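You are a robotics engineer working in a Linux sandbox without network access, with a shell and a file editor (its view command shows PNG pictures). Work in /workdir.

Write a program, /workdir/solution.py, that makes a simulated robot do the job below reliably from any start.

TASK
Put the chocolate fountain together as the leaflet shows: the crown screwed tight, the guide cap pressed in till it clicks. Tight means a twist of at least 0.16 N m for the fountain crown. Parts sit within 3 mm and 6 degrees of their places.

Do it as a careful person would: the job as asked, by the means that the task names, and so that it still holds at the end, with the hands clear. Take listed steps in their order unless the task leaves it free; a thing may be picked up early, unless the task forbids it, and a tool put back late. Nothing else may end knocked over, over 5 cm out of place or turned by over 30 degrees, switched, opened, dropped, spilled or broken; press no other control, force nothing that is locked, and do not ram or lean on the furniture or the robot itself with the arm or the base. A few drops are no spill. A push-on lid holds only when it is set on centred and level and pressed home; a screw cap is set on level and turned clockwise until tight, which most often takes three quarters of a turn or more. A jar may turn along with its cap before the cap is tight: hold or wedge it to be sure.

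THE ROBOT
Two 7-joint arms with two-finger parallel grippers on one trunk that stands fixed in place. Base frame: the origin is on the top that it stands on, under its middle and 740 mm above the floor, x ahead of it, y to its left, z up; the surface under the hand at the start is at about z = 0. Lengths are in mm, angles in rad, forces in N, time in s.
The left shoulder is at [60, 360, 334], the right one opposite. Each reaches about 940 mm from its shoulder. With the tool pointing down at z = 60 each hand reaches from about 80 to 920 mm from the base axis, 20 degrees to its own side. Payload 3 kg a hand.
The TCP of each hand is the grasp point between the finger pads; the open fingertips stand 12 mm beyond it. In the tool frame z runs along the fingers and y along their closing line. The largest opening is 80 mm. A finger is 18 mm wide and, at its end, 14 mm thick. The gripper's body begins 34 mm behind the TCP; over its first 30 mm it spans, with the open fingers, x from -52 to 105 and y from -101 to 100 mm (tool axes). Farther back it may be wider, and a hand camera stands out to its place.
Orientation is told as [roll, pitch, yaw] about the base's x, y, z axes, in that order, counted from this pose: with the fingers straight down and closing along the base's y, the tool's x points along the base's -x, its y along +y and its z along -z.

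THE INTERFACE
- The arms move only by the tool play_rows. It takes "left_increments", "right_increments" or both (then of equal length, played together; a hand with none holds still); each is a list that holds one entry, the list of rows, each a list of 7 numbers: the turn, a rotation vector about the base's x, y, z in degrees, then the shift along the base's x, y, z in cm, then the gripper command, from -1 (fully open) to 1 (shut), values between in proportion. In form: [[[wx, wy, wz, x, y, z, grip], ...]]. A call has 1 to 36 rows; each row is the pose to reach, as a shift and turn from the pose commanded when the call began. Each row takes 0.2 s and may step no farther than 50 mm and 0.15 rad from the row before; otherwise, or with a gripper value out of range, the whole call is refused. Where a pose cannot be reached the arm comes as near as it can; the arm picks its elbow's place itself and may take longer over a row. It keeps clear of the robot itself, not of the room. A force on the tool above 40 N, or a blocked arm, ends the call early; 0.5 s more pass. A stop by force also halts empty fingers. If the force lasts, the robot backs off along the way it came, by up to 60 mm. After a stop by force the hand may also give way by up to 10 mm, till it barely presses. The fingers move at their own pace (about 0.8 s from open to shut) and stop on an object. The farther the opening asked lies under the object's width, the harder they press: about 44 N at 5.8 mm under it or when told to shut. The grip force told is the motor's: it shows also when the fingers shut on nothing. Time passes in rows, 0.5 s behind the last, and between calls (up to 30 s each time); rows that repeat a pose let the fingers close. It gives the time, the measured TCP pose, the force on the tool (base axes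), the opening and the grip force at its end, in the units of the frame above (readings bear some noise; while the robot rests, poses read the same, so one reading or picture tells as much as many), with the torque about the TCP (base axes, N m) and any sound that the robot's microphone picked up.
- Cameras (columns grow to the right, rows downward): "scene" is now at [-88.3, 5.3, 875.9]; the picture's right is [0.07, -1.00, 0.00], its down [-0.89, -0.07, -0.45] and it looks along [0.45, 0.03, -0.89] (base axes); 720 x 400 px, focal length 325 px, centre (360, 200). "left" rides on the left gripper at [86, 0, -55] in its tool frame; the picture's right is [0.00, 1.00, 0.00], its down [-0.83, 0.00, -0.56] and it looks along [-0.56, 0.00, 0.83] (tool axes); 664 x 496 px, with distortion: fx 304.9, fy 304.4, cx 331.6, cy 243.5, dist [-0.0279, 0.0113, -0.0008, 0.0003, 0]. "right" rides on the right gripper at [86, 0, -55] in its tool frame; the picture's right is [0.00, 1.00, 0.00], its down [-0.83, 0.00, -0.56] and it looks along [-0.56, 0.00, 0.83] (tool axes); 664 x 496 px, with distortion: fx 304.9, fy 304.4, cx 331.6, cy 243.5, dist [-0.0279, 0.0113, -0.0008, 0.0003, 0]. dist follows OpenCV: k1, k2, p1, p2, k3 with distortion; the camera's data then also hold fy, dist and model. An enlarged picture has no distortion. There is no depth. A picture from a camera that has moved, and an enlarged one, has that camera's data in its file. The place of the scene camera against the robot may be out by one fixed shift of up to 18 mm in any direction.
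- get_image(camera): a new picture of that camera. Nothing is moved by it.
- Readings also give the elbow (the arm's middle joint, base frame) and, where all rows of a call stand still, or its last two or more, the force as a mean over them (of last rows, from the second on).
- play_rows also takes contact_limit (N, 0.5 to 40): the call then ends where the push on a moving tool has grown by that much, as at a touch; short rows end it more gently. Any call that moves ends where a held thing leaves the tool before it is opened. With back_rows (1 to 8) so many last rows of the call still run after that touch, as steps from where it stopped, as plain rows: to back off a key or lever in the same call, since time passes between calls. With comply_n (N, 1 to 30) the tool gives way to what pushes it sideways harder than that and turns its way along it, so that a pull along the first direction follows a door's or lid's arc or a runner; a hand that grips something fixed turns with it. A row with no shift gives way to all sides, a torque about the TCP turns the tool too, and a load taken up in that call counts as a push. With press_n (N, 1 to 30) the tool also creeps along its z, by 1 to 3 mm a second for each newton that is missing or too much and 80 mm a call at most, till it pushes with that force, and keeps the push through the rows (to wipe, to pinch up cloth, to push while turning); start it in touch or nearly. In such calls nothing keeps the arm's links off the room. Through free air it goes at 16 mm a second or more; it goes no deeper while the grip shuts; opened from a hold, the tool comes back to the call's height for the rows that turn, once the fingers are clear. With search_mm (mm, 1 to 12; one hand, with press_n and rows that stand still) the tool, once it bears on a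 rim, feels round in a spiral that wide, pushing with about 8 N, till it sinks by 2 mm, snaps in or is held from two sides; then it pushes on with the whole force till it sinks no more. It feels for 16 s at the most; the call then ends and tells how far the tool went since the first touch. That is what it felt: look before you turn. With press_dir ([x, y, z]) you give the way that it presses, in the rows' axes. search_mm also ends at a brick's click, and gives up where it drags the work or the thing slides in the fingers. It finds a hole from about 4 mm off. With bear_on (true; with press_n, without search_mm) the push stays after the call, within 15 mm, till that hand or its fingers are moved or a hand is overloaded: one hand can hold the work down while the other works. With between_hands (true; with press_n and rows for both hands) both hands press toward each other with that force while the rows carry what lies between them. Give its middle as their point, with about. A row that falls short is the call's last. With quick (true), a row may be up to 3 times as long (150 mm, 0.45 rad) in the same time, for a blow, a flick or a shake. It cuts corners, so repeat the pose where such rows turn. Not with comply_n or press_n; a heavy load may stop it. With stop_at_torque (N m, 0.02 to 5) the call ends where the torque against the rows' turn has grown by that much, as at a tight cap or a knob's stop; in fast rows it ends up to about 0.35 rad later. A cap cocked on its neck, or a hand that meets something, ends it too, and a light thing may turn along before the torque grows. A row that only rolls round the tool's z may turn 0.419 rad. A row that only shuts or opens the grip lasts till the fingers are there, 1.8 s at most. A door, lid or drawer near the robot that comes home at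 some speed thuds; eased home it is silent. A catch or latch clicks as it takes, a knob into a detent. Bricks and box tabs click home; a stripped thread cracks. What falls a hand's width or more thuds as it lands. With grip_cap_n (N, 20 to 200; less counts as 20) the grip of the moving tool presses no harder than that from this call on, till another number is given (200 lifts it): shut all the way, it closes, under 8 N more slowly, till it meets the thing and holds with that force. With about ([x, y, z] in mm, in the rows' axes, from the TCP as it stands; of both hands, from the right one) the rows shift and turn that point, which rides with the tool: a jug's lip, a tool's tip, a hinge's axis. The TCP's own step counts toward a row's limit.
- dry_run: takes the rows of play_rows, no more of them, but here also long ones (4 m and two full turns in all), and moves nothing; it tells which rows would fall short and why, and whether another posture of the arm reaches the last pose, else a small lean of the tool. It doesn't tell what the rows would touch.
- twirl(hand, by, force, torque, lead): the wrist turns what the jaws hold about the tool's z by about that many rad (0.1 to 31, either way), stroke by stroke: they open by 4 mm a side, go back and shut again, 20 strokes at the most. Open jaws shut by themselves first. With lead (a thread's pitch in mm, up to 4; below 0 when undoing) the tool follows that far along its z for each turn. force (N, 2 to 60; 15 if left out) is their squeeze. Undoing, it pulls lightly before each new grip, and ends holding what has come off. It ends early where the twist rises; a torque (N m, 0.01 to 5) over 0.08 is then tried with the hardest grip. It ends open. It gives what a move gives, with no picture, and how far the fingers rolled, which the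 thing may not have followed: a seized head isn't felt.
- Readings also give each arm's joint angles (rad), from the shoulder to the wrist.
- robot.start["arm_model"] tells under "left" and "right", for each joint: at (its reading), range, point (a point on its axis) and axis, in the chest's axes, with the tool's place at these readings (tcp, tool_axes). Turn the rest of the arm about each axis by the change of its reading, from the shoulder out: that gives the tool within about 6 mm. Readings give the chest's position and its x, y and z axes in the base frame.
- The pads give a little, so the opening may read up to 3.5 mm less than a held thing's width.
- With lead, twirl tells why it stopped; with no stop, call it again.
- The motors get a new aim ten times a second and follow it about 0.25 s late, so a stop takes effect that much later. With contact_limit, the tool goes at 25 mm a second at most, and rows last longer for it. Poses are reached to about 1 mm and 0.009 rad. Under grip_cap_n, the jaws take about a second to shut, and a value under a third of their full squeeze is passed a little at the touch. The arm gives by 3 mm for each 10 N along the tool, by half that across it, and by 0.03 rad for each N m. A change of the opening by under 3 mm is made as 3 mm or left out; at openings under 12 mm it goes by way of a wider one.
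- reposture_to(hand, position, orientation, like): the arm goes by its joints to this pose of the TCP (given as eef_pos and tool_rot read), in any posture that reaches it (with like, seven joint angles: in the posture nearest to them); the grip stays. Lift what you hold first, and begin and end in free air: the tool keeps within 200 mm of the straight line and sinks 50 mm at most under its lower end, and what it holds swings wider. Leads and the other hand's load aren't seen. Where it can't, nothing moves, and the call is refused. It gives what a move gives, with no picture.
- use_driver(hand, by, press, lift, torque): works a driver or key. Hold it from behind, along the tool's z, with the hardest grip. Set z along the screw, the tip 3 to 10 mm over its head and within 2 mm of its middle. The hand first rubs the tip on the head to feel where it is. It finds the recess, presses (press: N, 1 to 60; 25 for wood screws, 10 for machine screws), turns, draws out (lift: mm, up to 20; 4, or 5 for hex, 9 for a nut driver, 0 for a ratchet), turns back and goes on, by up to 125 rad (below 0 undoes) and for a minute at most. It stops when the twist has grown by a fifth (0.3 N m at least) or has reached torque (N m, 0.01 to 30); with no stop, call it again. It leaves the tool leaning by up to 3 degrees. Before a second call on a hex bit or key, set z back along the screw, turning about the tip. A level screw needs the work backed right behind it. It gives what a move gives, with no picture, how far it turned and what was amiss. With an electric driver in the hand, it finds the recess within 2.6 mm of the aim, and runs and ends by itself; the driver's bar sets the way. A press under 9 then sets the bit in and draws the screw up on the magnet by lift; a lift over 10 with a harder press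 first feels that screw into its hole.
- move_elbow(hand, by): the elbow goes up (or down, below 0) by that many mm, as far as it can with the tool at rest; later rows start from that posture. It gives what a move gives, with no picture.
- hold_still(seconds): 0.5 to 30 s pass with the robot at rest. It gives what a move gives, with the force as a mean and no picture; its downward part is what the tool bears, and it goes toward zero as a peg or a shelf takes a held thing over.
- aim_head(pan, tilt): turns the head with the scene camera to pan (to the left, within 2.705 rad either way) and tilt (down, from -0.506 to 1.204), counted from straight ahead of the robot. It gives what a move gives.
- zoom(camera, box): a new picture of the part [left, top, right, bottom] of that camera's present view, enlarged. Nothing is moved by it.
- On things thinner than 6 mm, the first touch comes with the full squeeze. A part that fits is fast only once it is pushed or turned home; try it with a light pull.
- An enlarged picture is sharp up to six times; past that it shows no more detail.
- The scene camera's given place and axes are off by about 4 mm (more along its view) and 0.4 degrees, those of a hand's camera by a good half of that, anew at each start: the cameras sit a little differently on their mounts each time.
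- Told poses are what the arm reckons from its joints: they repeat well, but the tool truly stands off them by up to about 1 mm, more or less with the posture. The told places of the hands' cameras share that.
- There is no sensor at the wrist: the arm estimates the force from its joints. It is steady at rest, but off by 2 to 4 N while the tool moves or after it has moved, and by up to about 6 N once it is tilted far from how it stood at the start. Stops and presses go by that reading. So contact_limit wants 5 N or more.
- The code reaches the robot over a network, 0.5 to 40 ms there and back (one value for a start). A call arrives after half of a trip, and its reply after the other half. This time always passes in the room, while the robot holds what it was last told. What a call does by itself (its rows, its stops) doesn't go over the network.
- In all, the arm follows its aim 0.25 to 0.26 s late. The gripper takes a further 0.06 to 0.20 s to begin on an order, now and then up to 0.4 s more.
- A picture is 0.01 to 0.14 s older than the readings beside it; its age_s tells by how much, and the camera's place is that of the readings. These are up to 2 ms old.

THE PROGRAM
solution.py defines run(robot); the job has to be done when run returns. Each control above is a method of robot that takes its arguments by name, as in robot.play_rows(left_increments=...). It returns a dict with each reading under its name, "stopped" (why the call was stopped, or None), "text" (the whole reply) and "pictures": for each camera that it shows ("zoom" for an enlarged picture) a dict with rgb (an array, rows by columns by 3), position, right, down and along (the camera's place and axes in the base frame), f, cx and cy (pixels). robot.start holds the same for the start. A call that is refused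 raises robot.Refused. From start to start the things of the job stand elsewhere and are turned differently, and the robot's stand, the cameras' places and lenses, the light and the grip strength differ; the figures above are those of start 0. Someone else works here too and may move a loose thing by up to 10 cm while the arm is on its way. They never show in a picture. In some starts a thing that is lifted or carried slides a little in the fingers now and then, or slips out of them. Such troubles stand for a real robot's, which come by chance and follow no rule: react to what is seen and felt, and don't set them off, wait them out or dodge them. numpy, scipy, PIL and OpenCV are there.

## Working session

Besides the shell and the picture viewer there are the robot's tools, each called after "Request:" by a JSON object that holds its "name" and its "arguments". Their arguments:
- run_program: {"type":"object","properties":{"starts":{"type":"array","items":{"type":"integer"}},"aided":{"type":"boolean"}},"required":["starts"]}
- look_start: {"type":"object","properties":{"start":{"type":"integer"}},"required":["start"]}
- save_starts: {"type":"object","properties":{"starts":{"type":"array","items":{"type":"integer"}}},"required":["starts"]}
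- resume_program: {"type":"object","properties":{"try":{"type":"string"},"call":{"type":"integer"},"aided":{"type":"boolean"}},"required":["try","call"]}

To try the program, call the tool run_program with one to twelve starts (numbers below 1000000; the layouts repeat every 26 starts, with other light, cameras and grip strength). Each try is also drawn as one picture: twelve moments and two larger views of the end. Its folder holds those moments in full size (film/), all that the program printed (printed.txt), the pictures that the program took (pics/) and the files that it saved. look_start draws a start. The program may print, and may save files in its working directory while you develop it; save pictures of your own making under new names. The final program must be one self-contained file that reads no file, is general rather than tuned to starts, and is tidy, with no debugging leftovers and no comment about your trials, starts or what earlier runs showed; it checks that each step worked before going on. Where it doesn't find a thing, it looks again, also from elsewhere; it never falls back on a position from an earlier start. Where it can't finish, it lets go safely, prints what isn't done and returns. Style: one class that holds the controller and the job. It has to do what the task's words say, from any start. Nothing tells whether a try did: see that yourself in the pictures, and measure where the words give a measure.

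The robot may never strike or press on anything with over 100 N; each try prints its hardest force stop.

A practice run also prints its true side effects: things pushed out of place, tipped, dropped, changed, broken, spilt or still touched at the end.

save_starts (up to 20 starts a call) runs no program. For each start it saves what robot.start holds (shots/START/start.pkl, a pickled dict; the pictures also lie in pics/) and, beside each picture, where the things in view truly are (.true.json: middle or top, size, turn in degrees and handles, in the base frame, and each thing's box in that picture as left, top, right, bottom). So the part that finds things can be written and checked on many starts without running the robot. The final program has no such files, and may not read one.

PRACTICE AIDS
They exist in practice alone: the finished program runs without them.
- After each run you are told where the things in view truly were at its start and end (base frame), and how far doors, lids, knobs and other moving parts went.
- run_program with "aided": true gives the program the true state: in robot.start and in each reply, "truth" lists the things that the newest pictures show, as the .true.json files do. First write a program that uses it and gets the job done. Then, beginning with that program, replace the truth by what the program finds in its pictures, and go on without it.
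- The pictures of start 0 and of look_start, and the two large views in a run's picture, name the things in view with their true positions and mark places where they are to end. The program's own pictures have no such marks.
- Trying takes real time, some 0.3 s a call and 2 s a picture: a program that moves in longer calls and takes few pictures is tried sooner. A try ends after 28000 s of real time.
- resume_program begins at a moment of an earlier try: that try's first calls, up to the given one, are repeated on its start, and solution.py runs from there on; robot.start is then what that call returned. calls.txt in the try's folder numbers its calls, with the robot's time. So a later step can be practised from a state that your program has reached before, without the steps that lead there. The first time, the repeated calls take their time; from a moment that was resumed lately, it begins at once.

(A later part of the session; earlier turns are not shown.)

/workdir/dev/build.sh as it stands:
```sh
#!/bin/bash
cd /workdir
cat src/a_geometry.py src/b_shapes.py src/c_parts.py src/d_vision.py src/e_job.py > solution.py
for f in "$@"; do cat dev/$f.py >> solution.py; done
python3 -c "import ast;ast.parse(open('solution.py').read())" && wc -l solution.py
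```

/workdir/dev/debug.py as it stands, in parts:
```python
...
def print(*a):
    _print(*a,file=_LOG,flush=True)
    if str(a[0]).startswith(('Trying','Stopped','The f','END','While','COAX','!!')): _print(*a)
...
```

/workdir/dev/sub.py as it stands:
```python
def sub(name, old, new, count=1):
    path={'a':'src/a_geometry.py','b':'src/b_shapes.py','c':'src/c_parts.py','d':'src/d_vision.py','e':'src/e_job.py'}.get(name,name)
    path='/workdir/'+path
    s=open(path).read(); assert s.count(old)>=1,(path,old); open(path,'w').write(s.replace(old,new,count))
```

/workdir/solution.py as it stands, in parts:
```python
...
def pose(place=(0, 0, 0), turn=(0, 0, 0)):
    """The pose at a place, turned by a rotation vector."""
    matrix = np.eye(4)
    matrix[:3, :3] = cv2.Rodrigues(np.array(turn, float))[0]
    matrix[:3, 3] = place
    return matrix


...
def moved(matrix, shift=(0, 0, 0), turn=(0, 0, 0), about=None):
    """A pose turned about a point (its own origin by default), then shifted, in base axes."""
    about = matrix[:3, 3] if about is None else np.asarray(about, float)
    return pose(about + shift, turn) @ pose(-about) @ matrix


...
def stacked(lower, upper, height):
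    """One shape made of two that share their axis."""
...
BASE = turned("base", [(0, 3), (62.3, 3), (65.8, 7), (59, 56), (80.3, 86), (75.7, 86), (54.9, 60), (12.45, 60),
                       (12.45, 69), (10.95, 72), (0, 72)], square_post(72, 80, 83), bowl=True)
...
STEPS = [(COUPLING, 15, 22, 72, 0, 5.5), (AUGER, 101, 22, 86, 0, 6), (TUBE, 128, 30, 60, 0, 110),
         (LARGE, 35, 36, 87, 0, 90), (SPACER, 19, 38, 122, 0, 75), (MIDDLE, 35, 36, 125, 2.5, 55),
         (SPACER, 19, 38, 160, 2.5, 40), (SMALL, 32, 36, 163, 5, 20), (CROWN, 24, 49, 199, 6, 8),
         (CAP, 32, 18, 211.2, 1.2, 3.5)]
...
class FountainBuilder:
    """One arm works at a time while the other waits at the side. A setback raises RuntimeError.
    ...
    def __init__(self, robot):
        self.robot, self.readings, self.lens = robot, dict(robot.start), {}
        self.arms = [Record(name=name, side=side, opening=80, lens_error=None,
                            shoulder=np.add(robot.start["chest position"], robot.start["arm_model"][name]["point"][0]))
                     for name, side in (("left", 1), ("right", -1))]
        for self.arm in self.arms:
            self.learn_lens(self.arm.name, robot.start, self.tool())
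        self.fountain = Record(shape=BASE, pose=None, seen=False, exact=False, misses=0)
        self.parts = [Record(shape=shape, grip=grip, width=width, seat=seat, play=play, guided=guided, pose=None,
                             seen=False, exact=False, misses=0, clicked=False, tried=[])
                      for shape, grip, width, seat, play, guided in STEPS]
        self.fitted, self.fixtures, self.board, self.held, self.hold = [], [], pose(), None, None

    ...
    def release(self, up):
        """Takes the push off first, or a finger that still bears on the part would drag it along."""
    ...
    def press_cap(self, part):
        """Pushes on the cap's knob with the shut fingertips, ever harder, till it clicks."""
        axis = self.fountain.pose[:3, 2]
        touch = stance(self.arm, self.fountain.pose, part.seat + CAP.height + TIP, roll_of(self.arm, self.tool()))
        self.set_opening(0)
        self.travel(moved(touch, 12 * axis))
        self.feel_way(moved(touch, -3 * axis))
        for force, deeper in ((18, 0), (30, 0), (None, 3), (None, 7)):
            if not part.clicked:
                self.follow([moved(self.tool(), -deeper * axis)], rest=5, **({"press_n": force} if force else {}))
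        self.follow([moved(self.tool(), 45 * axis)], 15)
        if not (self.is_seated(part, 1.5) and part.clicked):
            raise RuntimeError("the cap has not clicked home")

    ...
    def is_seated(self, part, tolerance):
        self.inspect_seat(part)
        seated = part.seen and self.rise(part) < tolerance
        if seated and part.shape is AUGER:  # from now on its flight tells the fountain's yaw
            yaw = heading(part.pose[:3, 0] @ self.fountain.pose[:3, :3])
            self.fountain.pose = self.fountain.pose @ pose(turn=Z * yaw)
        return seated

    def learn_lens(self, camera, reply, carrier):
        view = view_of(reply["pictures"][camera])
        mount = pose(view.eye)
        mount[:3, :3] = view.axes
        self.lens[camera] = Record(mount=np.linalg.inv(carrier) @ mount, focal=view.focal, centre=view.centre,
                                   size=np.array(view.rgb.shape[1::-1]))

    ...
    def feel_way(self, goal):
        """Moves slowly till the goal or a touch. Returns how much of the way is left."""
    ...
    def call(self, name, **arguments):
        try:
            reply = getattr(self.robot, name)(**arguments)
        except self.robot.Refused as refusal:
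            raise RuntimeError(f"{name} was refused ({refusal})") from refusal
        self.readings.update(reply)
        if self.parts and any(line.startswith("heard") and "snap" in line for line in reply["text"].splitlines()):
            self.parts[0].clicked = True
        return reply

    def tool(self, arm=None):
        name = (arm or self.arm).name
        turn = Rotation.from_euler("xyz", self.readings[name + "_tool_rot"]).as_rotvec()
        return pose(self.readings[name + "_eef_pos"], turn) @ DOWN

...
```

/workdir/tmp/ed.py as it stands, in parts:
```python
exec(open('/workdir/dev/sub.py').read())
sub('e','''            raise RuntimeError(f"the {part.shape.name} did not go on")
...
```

View /workdir/tmp/s.png

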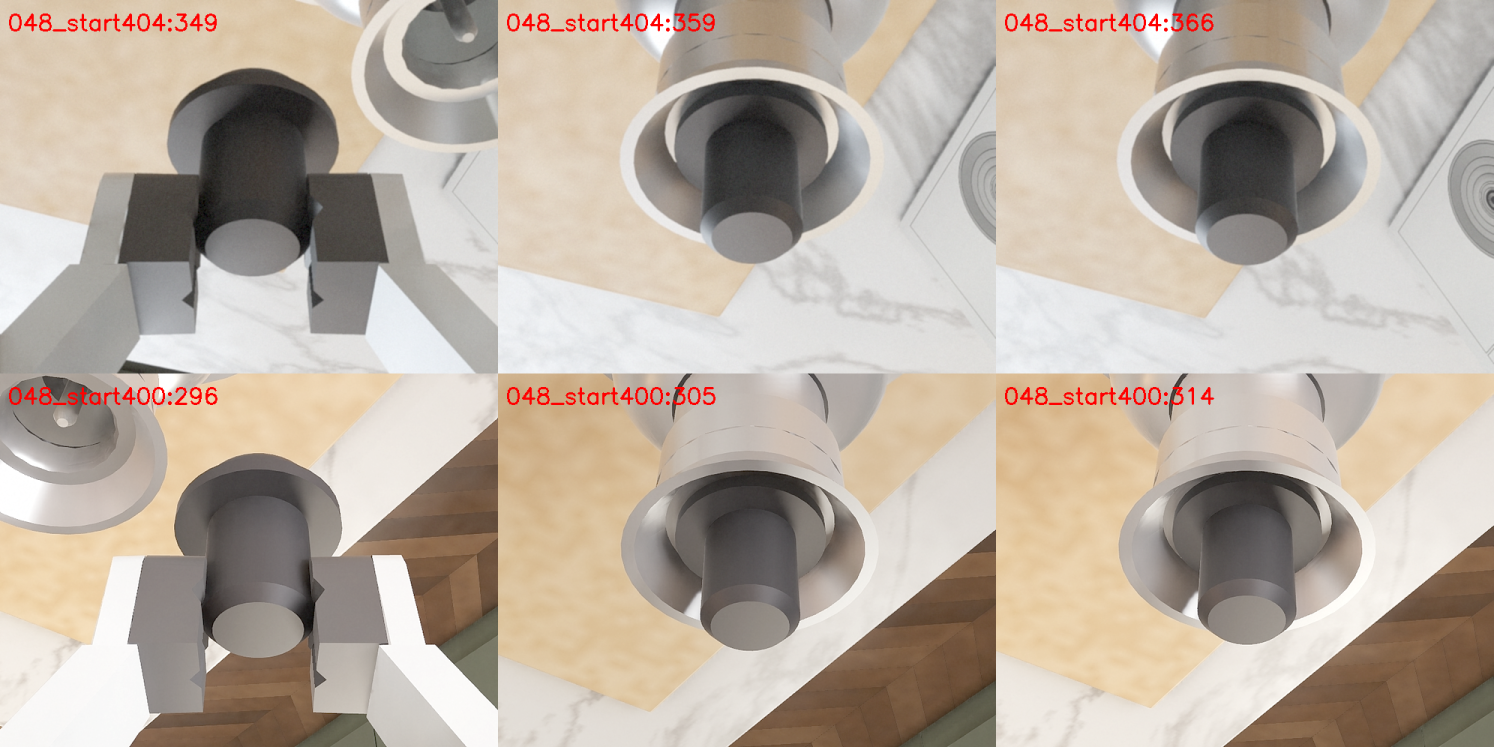

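```bash
cd /workdir && ls dev; grep -ln "robot.start\b" dev/x*.py; for f in dev/x9.py dev/x10.py; do echo "--- $f"; head -30 $f | cut -c1-220; done; python - <<'E'
for s in (404,411,400):
    L=[l.split() for l in open(f'/workdir/runs/048_start{s}/calls.txt')]
    p=0; out=[]
    for l in L:
        t=float(l[1]); out.append(f"{l[0]}Z" if l[3]=='zoom' else f"{t-p:.1f}"+('' if l[3]=='play_rows' else l[3][:3])); p=t
    print(s,' '.join(out)); print()
E
```

```text
aid.py
ba.py
build.sh
c1.py
debug.py
dz.py
e1.py
e10.py
e11.py
e12.py
e13.py
e14.py
e15.py
e16.py
e2.py
e3.py
e4.py
e5.py
e6.py
e7.py
e8.py
e9.py
lay.py
lay2.py
lib.py
mock.py
mont.py
resume.py
sheet.py
sub.py
sv.py
sv2.py
t1.py
t2.py
t3.py
t4.py
t5.py
t6.py
t7.py
tp.py
vz.py
x1.py
x10.py
x11.py
x2.py
x3.py
x5.py
x6.py
x7.py
x8.py
x9.py
dev/x6.py
dev/x8.py
--- dev/x9.py

# scratch: drop each tier on its back, then set it upright again
class Flips(FountainBuilder):
    def state(s,part,tag):
        s.call('zoom',camera=s.arm.name,box=[4,4,660,492])
        print('!! %s #%d'%(tag,s.n),[(t['name'][:5],t['centre'],t['tilt']) for t in s.lastT if part.shape.name in t['name']],'gap',s.gap())
    def dump(s,part,leans):
        s.take(part); place=part.pose[:3,3].copy(); opts=[]
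        spots=apply(s.board,box((-300,-70,0),(300,70,0),35)); free=s.from_things(spots+20*Z)
        cost=np.array([effort(s.arm,p) for p in spots])-np.minimum(free,130)/15
        for k in np.argsort(cost)[:8]:
            for lean in leans:
                for roll in (-1.57,1.57,0,-0.8,0.8):
                    for sign in (-1,1):
                        a=stance(s.arm,pose(spots[k]),185,roll); way=[a@pose(turn=Y*sign*lean*x) for x in (0,0.25,0.5,0.75,1)]
                        room=min(s.room(s.arm,w,60) for w in way); span=np.linalg.norm(wrist_of(s.arm,way[-1])-s.arm.shoulder)
                        if room>20 and 330<span<650: opts.append((cost[k]-lean,way))
        for c,way in sorted(opts,key=lambda o:o[0])[:40]:
            if 'fall short' not in s.call('dry_run',**s.rows(s.arm,s.tool(),arc(s.arm,s.tool(),way[0])[2::3]+way))['text']: break
        else: raise RuntimeError('no way to dump')
        s.travel(way[0]); s.follow(way[1:],rest=2); s.held=None; s.set_opening(80); s.follow(way[::-1][1:],rest=1)
        part.pose=pose(s.grounded(way[0][None,:3,3])[0]); part.seen=False; s.state(part,'DUMPED %.2f'%angle(way[-1][:3,2],-Z))
    def right(s,part):
        for _ in range(8):
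            if s.held: s.state(part,'held'); s.set_aside(); s.state(part,'left')
            else:
                s.locate(part)
                if stands(part) and part.pose[2,2]>0.99: return
                s.take(part)
    def assemble(s):
--- dev/x10.py

# scratch: drop each tier on its back, then set it upright again
class Flips(FountainBuilder):
    def state(s,part,tag):
        s.call('zoom',camera=s.arm.name,box=[4,4,660,492])
        print('!! %s #%d'%(tag,s.n),[(t['name'][:5],t['centre'],t['tilt']) for t in s.lastT if part.shape.name in t['name']],'gap',s.gap())
    def dump(s,part,leans):
        s.take(part); place=part.pose[:3,3].copy(); opts=[]
        spots=apply(s.board,box((-300,-70,0),(300,70,0),35)); free=s.from_things(spots+20*Z)
        cost=np.array([effort(s.arm,p) for p in spots])-np.minimum(free,130)/15
        for k in np.argsort(cost)[:8]:
            for lean in leans:
                for roll in (-1.57,1.57,0,-0.8,0.8):
                    for sign in (-1,1):
                        a=stance(s.arm,pose(spots[k]),185,roll); way=[a@pose(turn=Y*sign*lean*x) for x in (0,0.25,0.5,0.75,1)]
                        room=min(s.room(s.arm,w,60) for w in way); span=np.linalg.norm(wrist_of(s.arm,way[-1])-s.arm.shoulder)
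                        if room>20 and 330<span<650: opts.append((cost[k]-lean,way))
        for c,way in sorted(opts,key=lambda o:o[0])[:40]:
            if 'fall short' not in s.call('dry_run',**s.rows(s.arm,s.tool(),arc(s.arm,s.tool(),way[0])[2::3]+way))['text']: break
        else: raise RuntimeError('no way to dump')
        s.travel(way[0]); s.follow(way[1:],rest=2); s.held=None; s.set_opening(80); s.follow(way[::-1][1:],rest=1)
        part.pose=pose(s.grounded(way[0][None,:3,3])[0]); part.seen=False; s.state(part,'DUMPED %.2f'%angle(way[-1][:3,2],-Z))
    def install(s,part):
        if part.shape is SMALL and not hasattr(part,'dumped'):
            part.dumped=True
            try: s.dump(part,(1.9,))
            except RuntimeError as e:
                if 'no way' not in str(e): raise
                print('!! no dump')
            else: raise RuntimeError('dumped')
404 3.8 4.5 1.2aim 0.0get 5Z 6Z 7Z 8Z 25.2 10Z 5.5 12Z 5.6 14Z 6.7 16Z 2.3 18Z 4.0 20Z 8.7 22Z 2.6dry 0.3dry 0.1dry 0.2dry 3.2 1.9 1.1 1.7 31Z 2.0dry 1.8 1.9 0.9 0.7 0.9 1.3 2.8 40Z 8.1 4.0rep 6.6 44Z 3.1 1.9 1.1 1.7 2.7 50Z 51Z 8.5 0.7 0.7 2.7 0.7 0.9 1.3 1.8 60Z 8.8 5.2 63Z 5.4 65Z 5.4 67Z 6.1 69Z 3.7 71Z 72Z 16.3 2.6rep 6.2 2.8 1.1 1.5 2.4 80Z 81Z 82Z 9.2 0.7 0.7 2.1 0.7 0.7 1.2 1.5 1.8 92Z 93Z 11.9 95Z 3.9 97Z 2.4 2.3 1.1 1.8 3.8 103Z 104Z 1.6 0.7 0.8 7.7 0.9 0.7 1.0 1.5 1.8 114Z 3.4 116Z 3.2 118Z 1.7 1.6 1.1 1.7 3.7 124Z 125Z 1.8 0.7 3.9 0.7 0.9 1.1 2.0 133Z 3.6 135Z 3.0 137Z 1.7 1.6 1.6 1.5 3.7 143Z 144Z 1.5 0.7 0.7 3.2 0.7 0.9 1.1 1.8 153Z 2.8 155Z 3.1 157Z 1.8 1.7 0.9 1.7 3.3 163Z 164Z 1.5 0.8 0.8 3.7 0.7 1.1 1.2 1.9 173Z 5.3 2.9rep 7.7 177Z 1.4dry 0.1dry 0.0dry 0.1dry 0.2dry 0.0dry 0.1dry 0.0dry 0.0dry 3.4 188Z 1.0dry 0.2dry 2.5 1.7 1.6 1.8 195Z 0.5dry 6.6 2.0 0.9 0.7 0.9 1.4 2.3 204Z 4.5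 4.0rep 5.5 208Z 1.8 1.5 1.6 1.7 3.3 214Z 215Z 1.4 3.1 0.7 0.9 1.4 2.0 222Z 2.6 224Z 3.5 226Z 1.8 1.7 1.6 1.7 3.3 232Z 233Z 4.3 0.7 3.6 1.1 0.7 1.1 1.4 1.8 242Z 2.0 1.3 2.8 0.7 0.7 1.5 4.2 0.8 3.5 0.7 0.7 1.6 4.1 0.8 1.3 3.2 259Z 5.5 261Z 2.9 263Z 1.7 1.6 1.6 1.7 3.4 269Z 270Z 1.5 0.8 0.7 1.9 1.0 0.7 1.0 1.3 1.8 280Z 2.2 1.4 1.7 0.7 0.7 1.6 4.2 0.7 3.7 0.7 0.8 1.5 4.2 0.7 3.7 0.7 0.8 1.5 4.2 0.7 3.7 0.7 0.8 1.5 4.2 0.7 3.5 0.7 0.8 1.5 4.2 0.7 2.7 0.8 0.7 1.5 0.7 1.8 0.7 1.7 0.8 0.7 1.5 0.7 1.8 0.7 1.8 0.7 0.7 1.5 0.7 2.2 0.7 1.3 2.0 336Z 3.0 338Z 6.9 8.3 1.3 342Z 1.7 1.3 1.1 1.8 3.2 348Z 349Z 1.4 0.7 0.7 2.0 1.1 0.7 1.0 1.1 2.0 359Z 1.9 1.3 1.5 1.0 1.3 2.0 366Z 5.3

411 3.6 4.1 1.0aim 0.0get 5Z 6Z 7Z 8Z 31.4 5.0 11Z 5.1 13Z 5.6 15Z 6.8 17Z 2.3 19Z 6.0 21Z 3.6 23Z 3.1 1.9 1.1 1.5 3.1 29Z 30Z 2.5 0.7 0.7 2.5 0.7 0.9 1.3 1.8 39Z 5.3 41Z 3.5 43Z 44Z 10.8 2.7 0.9 1.5 2.3 50Z 51Z 52Z 11.3 0.7 0.7 2.0 0.7 0.8 0.9 1.5 1.9 62Z 63Z 10.6 65Z 2.6 67Z 1.8 2.3 1.6 1.5 3.6 73Z 74Z 1.6 7.7 0.9 0.7 0.9 1.5 1.8 82Z 3.4 84Z 3.2 86Z 1.9 1.5 1.6 1.7 3.3 92Z 93Z 1.8 0.7 0.8 3.7 0.7 0.9 1.1 2.0 102Z 3.2 104Z 3.3 106Z 4.9 1.5 1.1 1.7 5.4 112Z 113Z 6.0 0.7 0.7 3.1 0.7 0.9 1.3 1.9 122Z 2.5 124Z 3.6 126Z 1.7 1.5 1.6 1.7 2.9 132Z 133Z 1.5 0.7 0.7 3.7 0.7 1.1 1.1 2.0 142Z 3.6 144Z 3.0 146Z 1.7 1.5 1.4 1.7 4.0 152Z 153Z 5.2 0.7 0.7 3.1 0.7 0.9 1.3 1.8 162Z 2.6 164Z 3.2 166Z 1.7 1.7 1.1 1.5 3.2 172Z 173Z 1.5 0.7 0.7 3.5 1.0 0.7 0.9 1.3 1.8 183Z 2.0 1.3 2.7 0.7 0.7 1.5 4.1 0.8 3.7 0.7 0.7 1.5 4.1 0.7 1.3 3.2 200Z 3.1 202Z 2.9 204Z 1.6 1.5 1.6 1.7 3.2 210Z 211Z 1.5 0.7 0.7 2.0 1.0 0.7 0.9 1.3 1.6 221Z 2.4 1.3 2.5 0.7 2.0 4.1 0.7 3.7 0.7 0.8 1.4 4.2 0.7 3.5 0.7 0.7 1.5 4.2 0.7 3.5 0.7 0.8 1.5 4.2 0.8 3.7 0.8 0.7 1.5 4.1 0.7 2.7 0.7 0.7 1.5 0.7 1.8 0.7 1.7 0.7 0.7 1.5 0.7 1.8 0.7 1.7 0.7 0.7 1.5 0.7 3.4 0.7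 1.7 0.7 0.7 1.5 0.7 2.6 0.7 1.7 0.7 0.7 1.5 0.7 1.8 0.7 1.3 2.2 290Z 2.7 292Z 3.4 294Z 1.7 1.3 1.1 1.7 3.4 300Z 301Z 1.3 0.7 0.7 2.0 0.7 0.9 1.1 1.8 310Z 1.8 1.4 1.4 1.0 1.7 1.7 1.3 2.2 319Z 5.1

400 3.6 4.2 1.0aim 0.1get 5Z 6Z 7Z 8Z 26.5 10Z 5.0 12Z 5.5 14Z 6.7 16Z 2.4 18Z 5.3 20Z 3.3 22Z 3.0 1.9 1.2 1.7 2.4 28Z 29Z 2.5 0.7 0.8 2.6 0.7 1.0 1.3 1.8 38Z 4.9 40Z 3.6 42Z 43Z 10.9 2.7 1.1 1.6 2.6 49Z 50Z 51Z 10.3 0.7 0.7 2.1 0.7 0.8 0.9 1.5 1.8 61Z 62Z 12.7 64Z 3.7 66Z 2.3 2.3 1.1 1.8 4.2 72Z 73Z 1.6 0.7 0.7 7.8 0.9 0.7 1.0 1.5 1.8 83Z 6.0 5.2 86Z 4.3 88Z 4.3 90Z 6.5 92Z 3.2 94Z 1.8 1.5 1.2 1.7 4.1 100Z 101Z 1.7 0.8 0.7 3.8 0.7 1.1 1.1 2.0 110Z 3.1 112Z 6.9 4.7 115Z 1.7 1.6 1.6 1.7 3.1 121Z 122Z 1.4 0.7 0.8 3.1 0.7 1.0 1.3 1.8 131Z 3.8 133Z 3.3 135Z 1.6 1.6 1.6 1.7 3.3 141Z 142Z 1.6 0.7 0.7 4.0 0.7 1.1 1.2 1.8 151Z 2.9 153Z 3.0 155Z 1.8 1.5 1.6 1.8 3.2 161Z 162Z 1.4 0.7 0.8 3.1 0.7 1.0 1.3 1.8 171Z 3.7 173Z 3.4 175Z 1.7 1.7 1.0 1.7 3.0 181Z 182Z 4.4 0.7 0.7 3.6 1.1 0.7 1.1 1.3 1.8 192Z 2.0 1.3 2.2 0.7 0.7 1.6 4.3 0.7 3.7 0.8 0.7 1.5 4.2 0.8 1.3 3.2 209Z 2.7 211Z 2.9 213Z 1.8 1.5 1.6 1.8 3.6 219Z 220Z 1.5 0.7 0.8 1.9 1.0 0.7 1.0 1.3 1.8 230Z 2.3 1.3 2.7 0.8 0.7 1.5 4.2 0.8 3.7 0.7 0.8 1.5 4.2 0.7 3.5 0.9 0.7 1.6 4.2 0.7 3.8 0.8 1.5 4.2 0.7 3.5 0.8 0.7 1.5 4.2 0.8 2.7 0.7 0.8 1.5 0.7 1.8 0.8 1.7 0.7 0.7 1.6 0.7 1.8 0.7 1.8 0.7 1.5 0.8 1.6 0.7 1.2 2.2 284Z 4.9 3.2 287Z 3.2 289Z 1.7 1.3 1.1 1.8 3.8 295Z 296Z 1.3 0.8 0.7 2.0 0.8 0.9 1.1 2.0 305Z 1.7 1.3 1.5 1.1 1.7 1.7 1.1 2.2 314Z 5.3
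```

```bash
cd /workdir && cat dev/resume.py | cut -c1-240; echo ----; cat dev/x8.py | cut -c1-240 | head -30; cat runs/048_start404/pics/401_zoom.json; ls runs/048_start404/pics | head
```

```text
import pickle as _p
class Resumed(FountainBuilder):
    def __init__(s,robot,arm,fountain,nparts,lens_error,mount=None):
        s.robot,s.readings,s.lens=robot,dict(robot.start),{}
        s.n=0; s.T={}; s.t0=_time.time(); s.views=[]; s.fits=[]
        s.arms=[Record(name=n,side=d,opening=80,lens_error=np.array(lens_error[n]),shoulder=np.array([60,360*d,334.])) for n,d in(('left',1),('right',-1))]
        for s.arm in s.arms: s.learn_lens(s.arm.name,s.call('get_image',camera=s.arm.name),s.tool())
        s.arm=s.arms[arm=='right']
        s.fountain=Record(shape=BASE,pose=fountain,seen=True)
        s.parts=[Record(shape=shape,pose=None,seen=False,grip=grip,width=width,seat=seat,play=play) for shape,grip,width,seat,play in STEPS]
        for _ in range(nparts):
            p=s.parts.pop(0); s.fountain.shape=stacked(s.fountain.shape,p.shape,p.seat)
        s.column=[(MAST,pose())]+[(PEDESTAL,pose(a.shoulder*(1,1,0))) for a in s.arms]
        s.fixtures,s.board,s.held,s.hold=[],pose((505,-30,12),Z*np.pi/2),None,None
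    def tr(s,tag,names=('crown','tube','small')):
        r=s.call('zoom',camera=s.arm.name,box=[100,150,564,496]); h=s.arm.name
        T={n:t for t in r.get('truth',[]) for n in names if n in t['name']}
        rel=' rel %.0f'%((T['crown']['yaw']-T['tube']['yaw'])%360) if 'crown' in T and 'tube' in T else ''
        print('%s #%d'%(tag,s.n),_f(s.readings[h+'_eef_pos']),'F',_f(s.readings[h+'_force']),'T',_f(s.readings[h+'_wrist_torque'],2),'gap',s.gap(),' '.join('%s%s y%.0f t%.0f'%(n[:2],_f(t['centre'],0),t['yaw'],t['tilt']) for n,t in T.items()
----

# scratch: crown strokes from a resumed moment
class Probe(FountainBuilder):
    def __init__(s,robot):
        s.robot,s.readings,s.lens=robot,dict(robot.start),{}
        s.n=0; s.T={}; s.t0=_time.time(); s.views=[]; s.fits=[]; s.parts=[]; s.held=None
        s.arms=[Record(name=n,side=d,opening=36,lens_error=np.zeros(3),shoulder=np.array([60,360*d,334.])) for n,d in(('left',1),('right',-1))]
        s.arm=min(s.arms,key=lambda a:abs(s.tool(a)[1,3]))
    def tr(s,tag,pic=True):
        h=s.arm.name; T={}
        if pic:
            r=s.call('zoom',camera=h,box=[130,150,534,452]); T={n:t for t in r.get('truth',[]) for n in ('crown','tube','small','base') if n in t['name']}
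        R=s.readings
        _print('%s #%d'%(tag,s.n),_f(R[h+'_eef_pos']),_f(R[h+'_tool_rot'],3),'F',_f(R[h+'_force']),'T',_f(R[h+'_wrist_torque'],2),'gap',s.gap(),R[h+'_grip_force'],' '.join('%s%s y%.0f t%.0f'%(n[:2],_f(t['centre'],0),t['yaw'],t['tilt']) for 
    def stroke(s,start,force,stroke,comp=True,**limit):
        s.spin(s.arm.side*(roll_of(s.arm,start)-roll_of(s.arm,s.tool()))); s.settle(start)
        s.follow([s.tool()],rest=5,press_n=force)
        if force>20 and comp: s.follow([moved(s.tool(),-1.5*(s.tool()-start)[:3,3]*(1,1,0))],press_n=force)
        s.tr('  pressed %d'%force,False)
        s.spin(-stroke,press_n=force,**limit); s.tr('spun %.1f %s'%(s.arm.side*(roll_of(s.arm,start)-roll_of(s.arm,s.tool())),limit))
        s.follow([moved(s.tool(),(GIVE*force+6)*Z)])
    def run(s):
        start=moved(s.tool(),-4*Z); s.tr('start '+s.arm.name)
        s.follow([moved(start,12*Z)]); s.set_opening(6)
        for k in range(3): s.stroke(start,11,4.9)
        mid=start@pose(turn=Z*1.7)
        s.stroke(mid,30,1.5)
        for k in range(2): s.stroke(mid,30,1.5,stop_at_torque=0.256)
        s.stroke(start,30,4.9)
        s.stroke(start,30,4.9,False)
{"position": [356.9, -124.2, 337.4], "right": [-0.9266, 0.3759, 0.0032], "down": [0.3127, 0.7659, 0.5618], "along": [0.2088, 0.5216, -0.8273], "f": 1039.7, "cx": 337.4, "cy": -35.3, "age_s": 0.081}000_left.json
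000_left.png
000_right.json
000_right.png
000_scene.json
000_scene.png
005_scene.json
005_scene.png
006_zoom.json
006_zoom.png
```

```bash
cd /workdir && cp -r src tmp/src_v9 && cp runs/048_start404/solution.py tmp/solution_v9.py && cat dev/sub.py && python - <<'E'
exec(open('/workdir/dev/sub.py').read())
sub('e',"misses=0, clicked=False, tried=[])","misses=0, clicks=0, tried=[])")
sub('e','''        """Pushes on the cap's knob with the shut fingertips, ever harder, till it clicks."""
        axis = self.fountain.pose[:3, 2]
''','''        """Pushes on the cap's knob with the shut fingertips, ever harder, till it clicks.

        A cap that clicked while it was still held may have come up again, so it gets the same pushes.
        """
        axis, earlier = self.fountain.pose[:3, 2], part.clicks
''')
sub('e',"            if not part.clicked:\n","            if part.clicks == earlier:\n")
sub('e',"self.is_seated(part, 1.5) and part.clicked)","self.is_seated(part, 1.5) and part.clicks)")
sub('e',"self.parts[0].clicked = True","self.parts[0].clicks += 1")
E
grep -n "click" src/*.py
cat > dev/x12.py <<'E'

# scratch: the cap from the moment it hangs over the crown
class Probe(FountainBuilder):
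    def __init__(s,robot):
        s.robot,s.readings,s.lens=robot,dict(robot.start),{}
        s.n=0; s.T={}; s.t0=_time.time(); s.views=[]; s.fits=[]; s.held=None; s.fixtures=[]; s.fitted=[]; s.board=pose((407,-25,12),Z*np.pi/4)
        s.arms=[Record(name=n,side=d,opening=0,lens_error=np.zeros(3),shoulder=np.array([60,360*d,334.])) for n,d in(('left',1),('right',-1))]
        s.arm=min(s.arms,key=lambda a:np.hypot(*(s.tool(a)[:2,3]-(400,-18))))
        s.parts=[Record(shape=shape,grip=grip,width=width,seat=seat,play=play,guided=guided,pose=None,seen=False,exact=False,misses=0,clicks=0,tried=[]) for shape,grip,width,seat,play,guided in STEPS]
        s.fountain=Record(shape=BASE,pose=pose((*s.tool()[:2,3],12)),seen=True,exact=True,misses=0)
        for _ in range(9):
            p=s.parts.pop(0); s.fountain.shape=stacked(s.fountain.shape,p.shape,p.seat)
    def call(s,name,**k):
        r=FountainBuilder.call(s,name,**k); h=s.arm.name
        if name=='play_rows': _print('#%d'%s.n,{a:b for a,b in k.items() if 'incr' not in a},'z %.1f'%r[h+'_eef_pos'][2],'F',r[h+'_force'],'gap',r[h+'_finger_gap'],(r['stopped'] or '')[:40],[l for l in r['text'].split('\n') if l.startswith('heard')])
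        return r
    def tr(s,tag):
        r=s.call('zoom',camera=s.arm.name,box=[130,150,534,452]); _print(tag,[(t['name'][-5:],t['centre'],t['tilt']) for t in r.get('truth',[]) if t['name'][-3:] in ('cap','own')])
    def run(s):
        part=s.parts[0]; above=s.fountain.shape.height+12; tool=s.tool(); _print(s.arm.name,tool[:3,3],above)
        s.held,s.hold=part,np.linalg.inv(tool)@s.fountain.pose@pose(Z*above)
        s.feel_way(moved(tool,(part.seat-2-above)*Z)); s.release(Z)
        s.learn_lens(s.arm.name,s.call('get_image',camera=s.arm.name),s.tool())
        s.is_seated(part,3.7); s.tr('released')
        s.press_cap(part); s.tr('pressed')
        s.press_cap(part); s.tr('pressed again')
def run(robot): Probe(robot).run()
E
dev/build.sh debug x12
```

```text
def sub(name, old, new, count=1):
    path={'a':'src/a_geometry.py','b':'src/b_shapes.py','c':'src/c_parts.py','d':'src/d_vision.py','e':'src/e_job.py'}.get(name,name)
    path='/workdir/'+path
    s=open(path).read(); assert s.count(old)>=1,(path,old); open(path,'w').write(s.replace(old,new,count))
src/e_job.py:18:                             seen=False, exact=False, misses=0, clicks=0, tried=[])
src/e_job.py:28:            print("The fountain is together: the crown is tight and the cap has clicked.")
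src/e_job.py:328:        """Pushes on the cap's knob with the shut fingertips, ever harder, till it clicks.
src/e_job.py:330:        A cap that clicked while it was still held may have come up again, so it gets the same pushes.
src/e_job.py:332:        axis, earlier = self.fountain.pose[:3, 2], part.clicks
src/e_job.py:338:            if part.clicks == earlier:
src/e_job.py:341:        if not (self.is_seated(part, 1.5) and part.clicks):
src/e_job.py:342:            raise RuntimeError("the cap has not clicked home")
src/e_job.py:804:            self.parts[0].clicks += 1
1576 solution.py
```

Request:
{"name": "resume_program", "arguments": {"try": "048_start404", "call": 352, "aided": true}}

```text
start 404: the program ran to its end; ended at 692 s after 30 calls; force stops 1, the hardest at 47 N; side effects: none; picture: runs/049_start404/film.png
truly, at the start (base frame, mm): fountain base middle [400.0, -18.0, 55.0], turned 45.0 degrees; drive coupling middle [351.0, -131.0, 25.0], turned 43.0 degrees; white auger middle [216.0, -117.0, 77.0], turned 45.0 degrees; riser tube middle [74.0, -170.0, 86.0], turned 21.0 degrees; large tier middle [603.0, 308.0, 30.0], turned -27.0 degrees; black spacer middle [288.0, -336.0, 22.0], turned 119.0 degrees; middle tier middle [470.0, 145.0, 30.0], turned 45.0 degrees; black spacer middle [202.0, -349.0, 22.0], turned 149.0 degrees; small tier middle [593.0, -41.0, 30.0], turned -147.0 degrees; fountain crown middle [633.0, 124.0, 25.0], turned 45.0 degrees; guide cap middle [573.0, 74.0, 27.0], turned 25.0 degrees; fountain leaflet middle [223.0, 208.0, 133.0], turned 52.0 degrees; fountain board middle [407.0, -25.0, 12.0], turned 45.0 degrees
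truly, at the end (base frame, mm): fountain base middle [400.0, -18.0, 55.0], turned 45.0 degrees; large tier middle [400.0, -17.0, 116.0], turned 128.0 degrees; middle tier middle [400.0, -17.0, 154.0], turned -96.0 degrees; black spacer middle [401.0, -18.0, 182.0], turned -128.0 degrees; small tier middle [401.0, -18.0, 192.0], turned -130.0 degrees; fountain crown middle [400.0, -17.0, 224.0], turned -151.0 degrees; guide cap middle [400.0, -17.0, 237.0], turned 34.0 degrees; fountain board middle [407.0, -25.0, 12.0], turned 45.0 degrees; fountain leaflet middle [223.0, 208.0, 133.0], turned 52.0 degrees
right [399.6 -17.9 280.1] 237.0
#1 {'contact_limit': 7} z 255.4 F [0.7, 1.1, 1.5] gap 16.6 stopped in row 6 (right hand): the force []
#2 {'contact_limit': 7} z 255.4 F [0.3, 0.3, 0.1] gap 16.6 stopped in row 1 (right hand): the force []
#3 {} z 255.5 F [0.1, 0.8, 0.5] gap 16.6  []
#4 {} z 255.5 F [0.2, 0.2, 0.2] gap 31.7  []
#5 {} z 283.4 F [-1.3, 1.5, -1.5] gap 31.7  []
#7 {} z 282.5 F [-0.3, 1.8, -0.5] gap 79.7  []
released [('crown', [400.0, -18.0, 224.0], 0), ('e cap', [400.0, -17.0, 239.0], 0)]
#10 {} z 282.4 F [-0.3, 1.9, -0.4] gap 0.0  []
#11 {} z 276.2 F [0.4, -1.2, -0.2] gap 0.0  []
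#12 {'contact_limit': 7} z 265.1 F [0.1, 0.2, 2.3] gap 0.0 stopped in row 4 (right hand): the force []
#13 {'contact_limit': 7} z 265.1 F [-1.1, -1.3, 0.8] gap 0.0 stopped in row 1 (right hand): the force []
#14 {'press_n': 18} z 264.0 F [-2.9, -2.2, 18.7] gap 0.0  ['heard: snap']
#15 {} z 302.3 F [0.2, -0.4, -0.5] gap 0.0  []
#16 {} z 282.6 F [0.0, 0.5, -0.3] gap 79.4  []
pressed [('crown', [400.0, -17.0, 224.0], 0), ('e cap', [400.0, -17.0, 237.0], 0)]
#19 {} z 282.6 F [0.0, 0.5, -0.4] gap 0.0  []
#20 {} z 276.5 F [-0.9, -1.6, 2.0] gap 0.0  []
#21 {'contact_limit': 7} z 264.0 F [-0.4, -0.3, 0.0] gap 0.0 stopped in row 4 (right hand): the force []
#22 {'contact_limit': 7} z 264.0 F [0.4, -0.3, -1.0] gap 0.0 stopped in row 1 (right hand): the force []
#23 {'press_n': 18} z 263.8 F [-2.3, -2.3, 18.5] gap 0.0  []
#24 {'press_n': 30} z 263.7 F [-2.8, -3.6, 30.5] gap 0.0  []
#25 {} z 263.9 F [-2.9, -5.4, 35.7] gap 0.0  []
!! #26 stopped in row 2 (right hand): the force on the tool passed its limit at 47 N (the readings are from after the stop); the commanded pose is now the measured one
#26 {} z 264.0 F [-0.8, -1.0, 3.2] gap 0.0 stopped in row 2 (right hand): the force []
#27 {} z 308.7 F [0.0, -2.0, -1.7] gap 0.0  []
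#28 {} z 281.9 F [1.6, 1.5, 1.4] gap 79.7  []
pressed again [('crown', [400.0, -17.0, 224.0], 0), ('e cap', [400.0, -17.0, 237.0], 0)]
```

```bash
cd /workdir; grep -h "heard" runs/*/log.txt | grep -o "heard[^']*" | sort | uniq -c; echo; grep "snap" runs/*/log.txt | grep -v "press_n" | cut -c1-260; echo; grep -h "snap" runs/*/log.txt | grep -o "press_n': [0-9]*" | sort | uniq -c; grep -l "" runs/0[3-4]*/printed.txt | wc -l; grep -o "guide cap middle \[[^]]*\]" -h runs/04[0-8]*/*.txt | sort | uniq -c | head
```

```text
     30 heard: snap
     58 heard: thud
      3 heard: thud, thud


     17 press_n': 18
     13 press_n': 30
101
```

```bash
cd /workdir && python - <<'E'
exec(open('/workdir/dev/sub.py').read())
sub('e',"        A cap that clicked while it was still held may have come up again, so it gets the same pushes.\n","        A click before these pushes doesn't prove that the cap has stayed home, so it doesn't cut them short.\n")
sub('e',"        axis, earlier = self.fountain.pose[:3, 2], part.clicks\n","        axis = self.fountain.pose[:3, 2]\n")
sub('e',"        self.feel_way(moved(touch, -3 * axis))\n","        self.feel_way(moved(touch, -3 * axis))\n        earlier = part.clicks\n")
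E
dev/build.sh && diff tmp/solution_v9.py solution.py; awk 'length>120' solution.py | wc -l; python -m pyflakes solution.py 2>&1 | head -5; cp solution.py tmp/solution_v10.py
```

```text
1458 solution.py
658c658
<                              seen=False, exact=False, misses=0, clicked=False, tried=[])
---
>                              seen=False, exact=False, misses=0, clicks=0, tried=[])
968c968,971
<         """Pushes on the cap's knob with the shut fingertips, ever harder, till it clicks."""
---
>         """Pushes on the cap's knob with the shut fingertips, ever harder, till it clicks.
> 
>         A click before these pushes doesn't prove that the cap has stayed home, so it doesn't cut them short.
>         """
973a977
>         earlier = part.clicks
975c979
<             if not part.clicked:
---
>             if part.clicks == earlier:
978c982
<         if not (self.is_seated(part, 1.5) and part.clicked):
---
>         if not (self.is_seated(part, 1.5) and part.clicks):
1441c1445
<             self.parts[0].clicked = True
---
>             self.parts[0].clicks += 1
0
python3.13: No module named pyflakes
```

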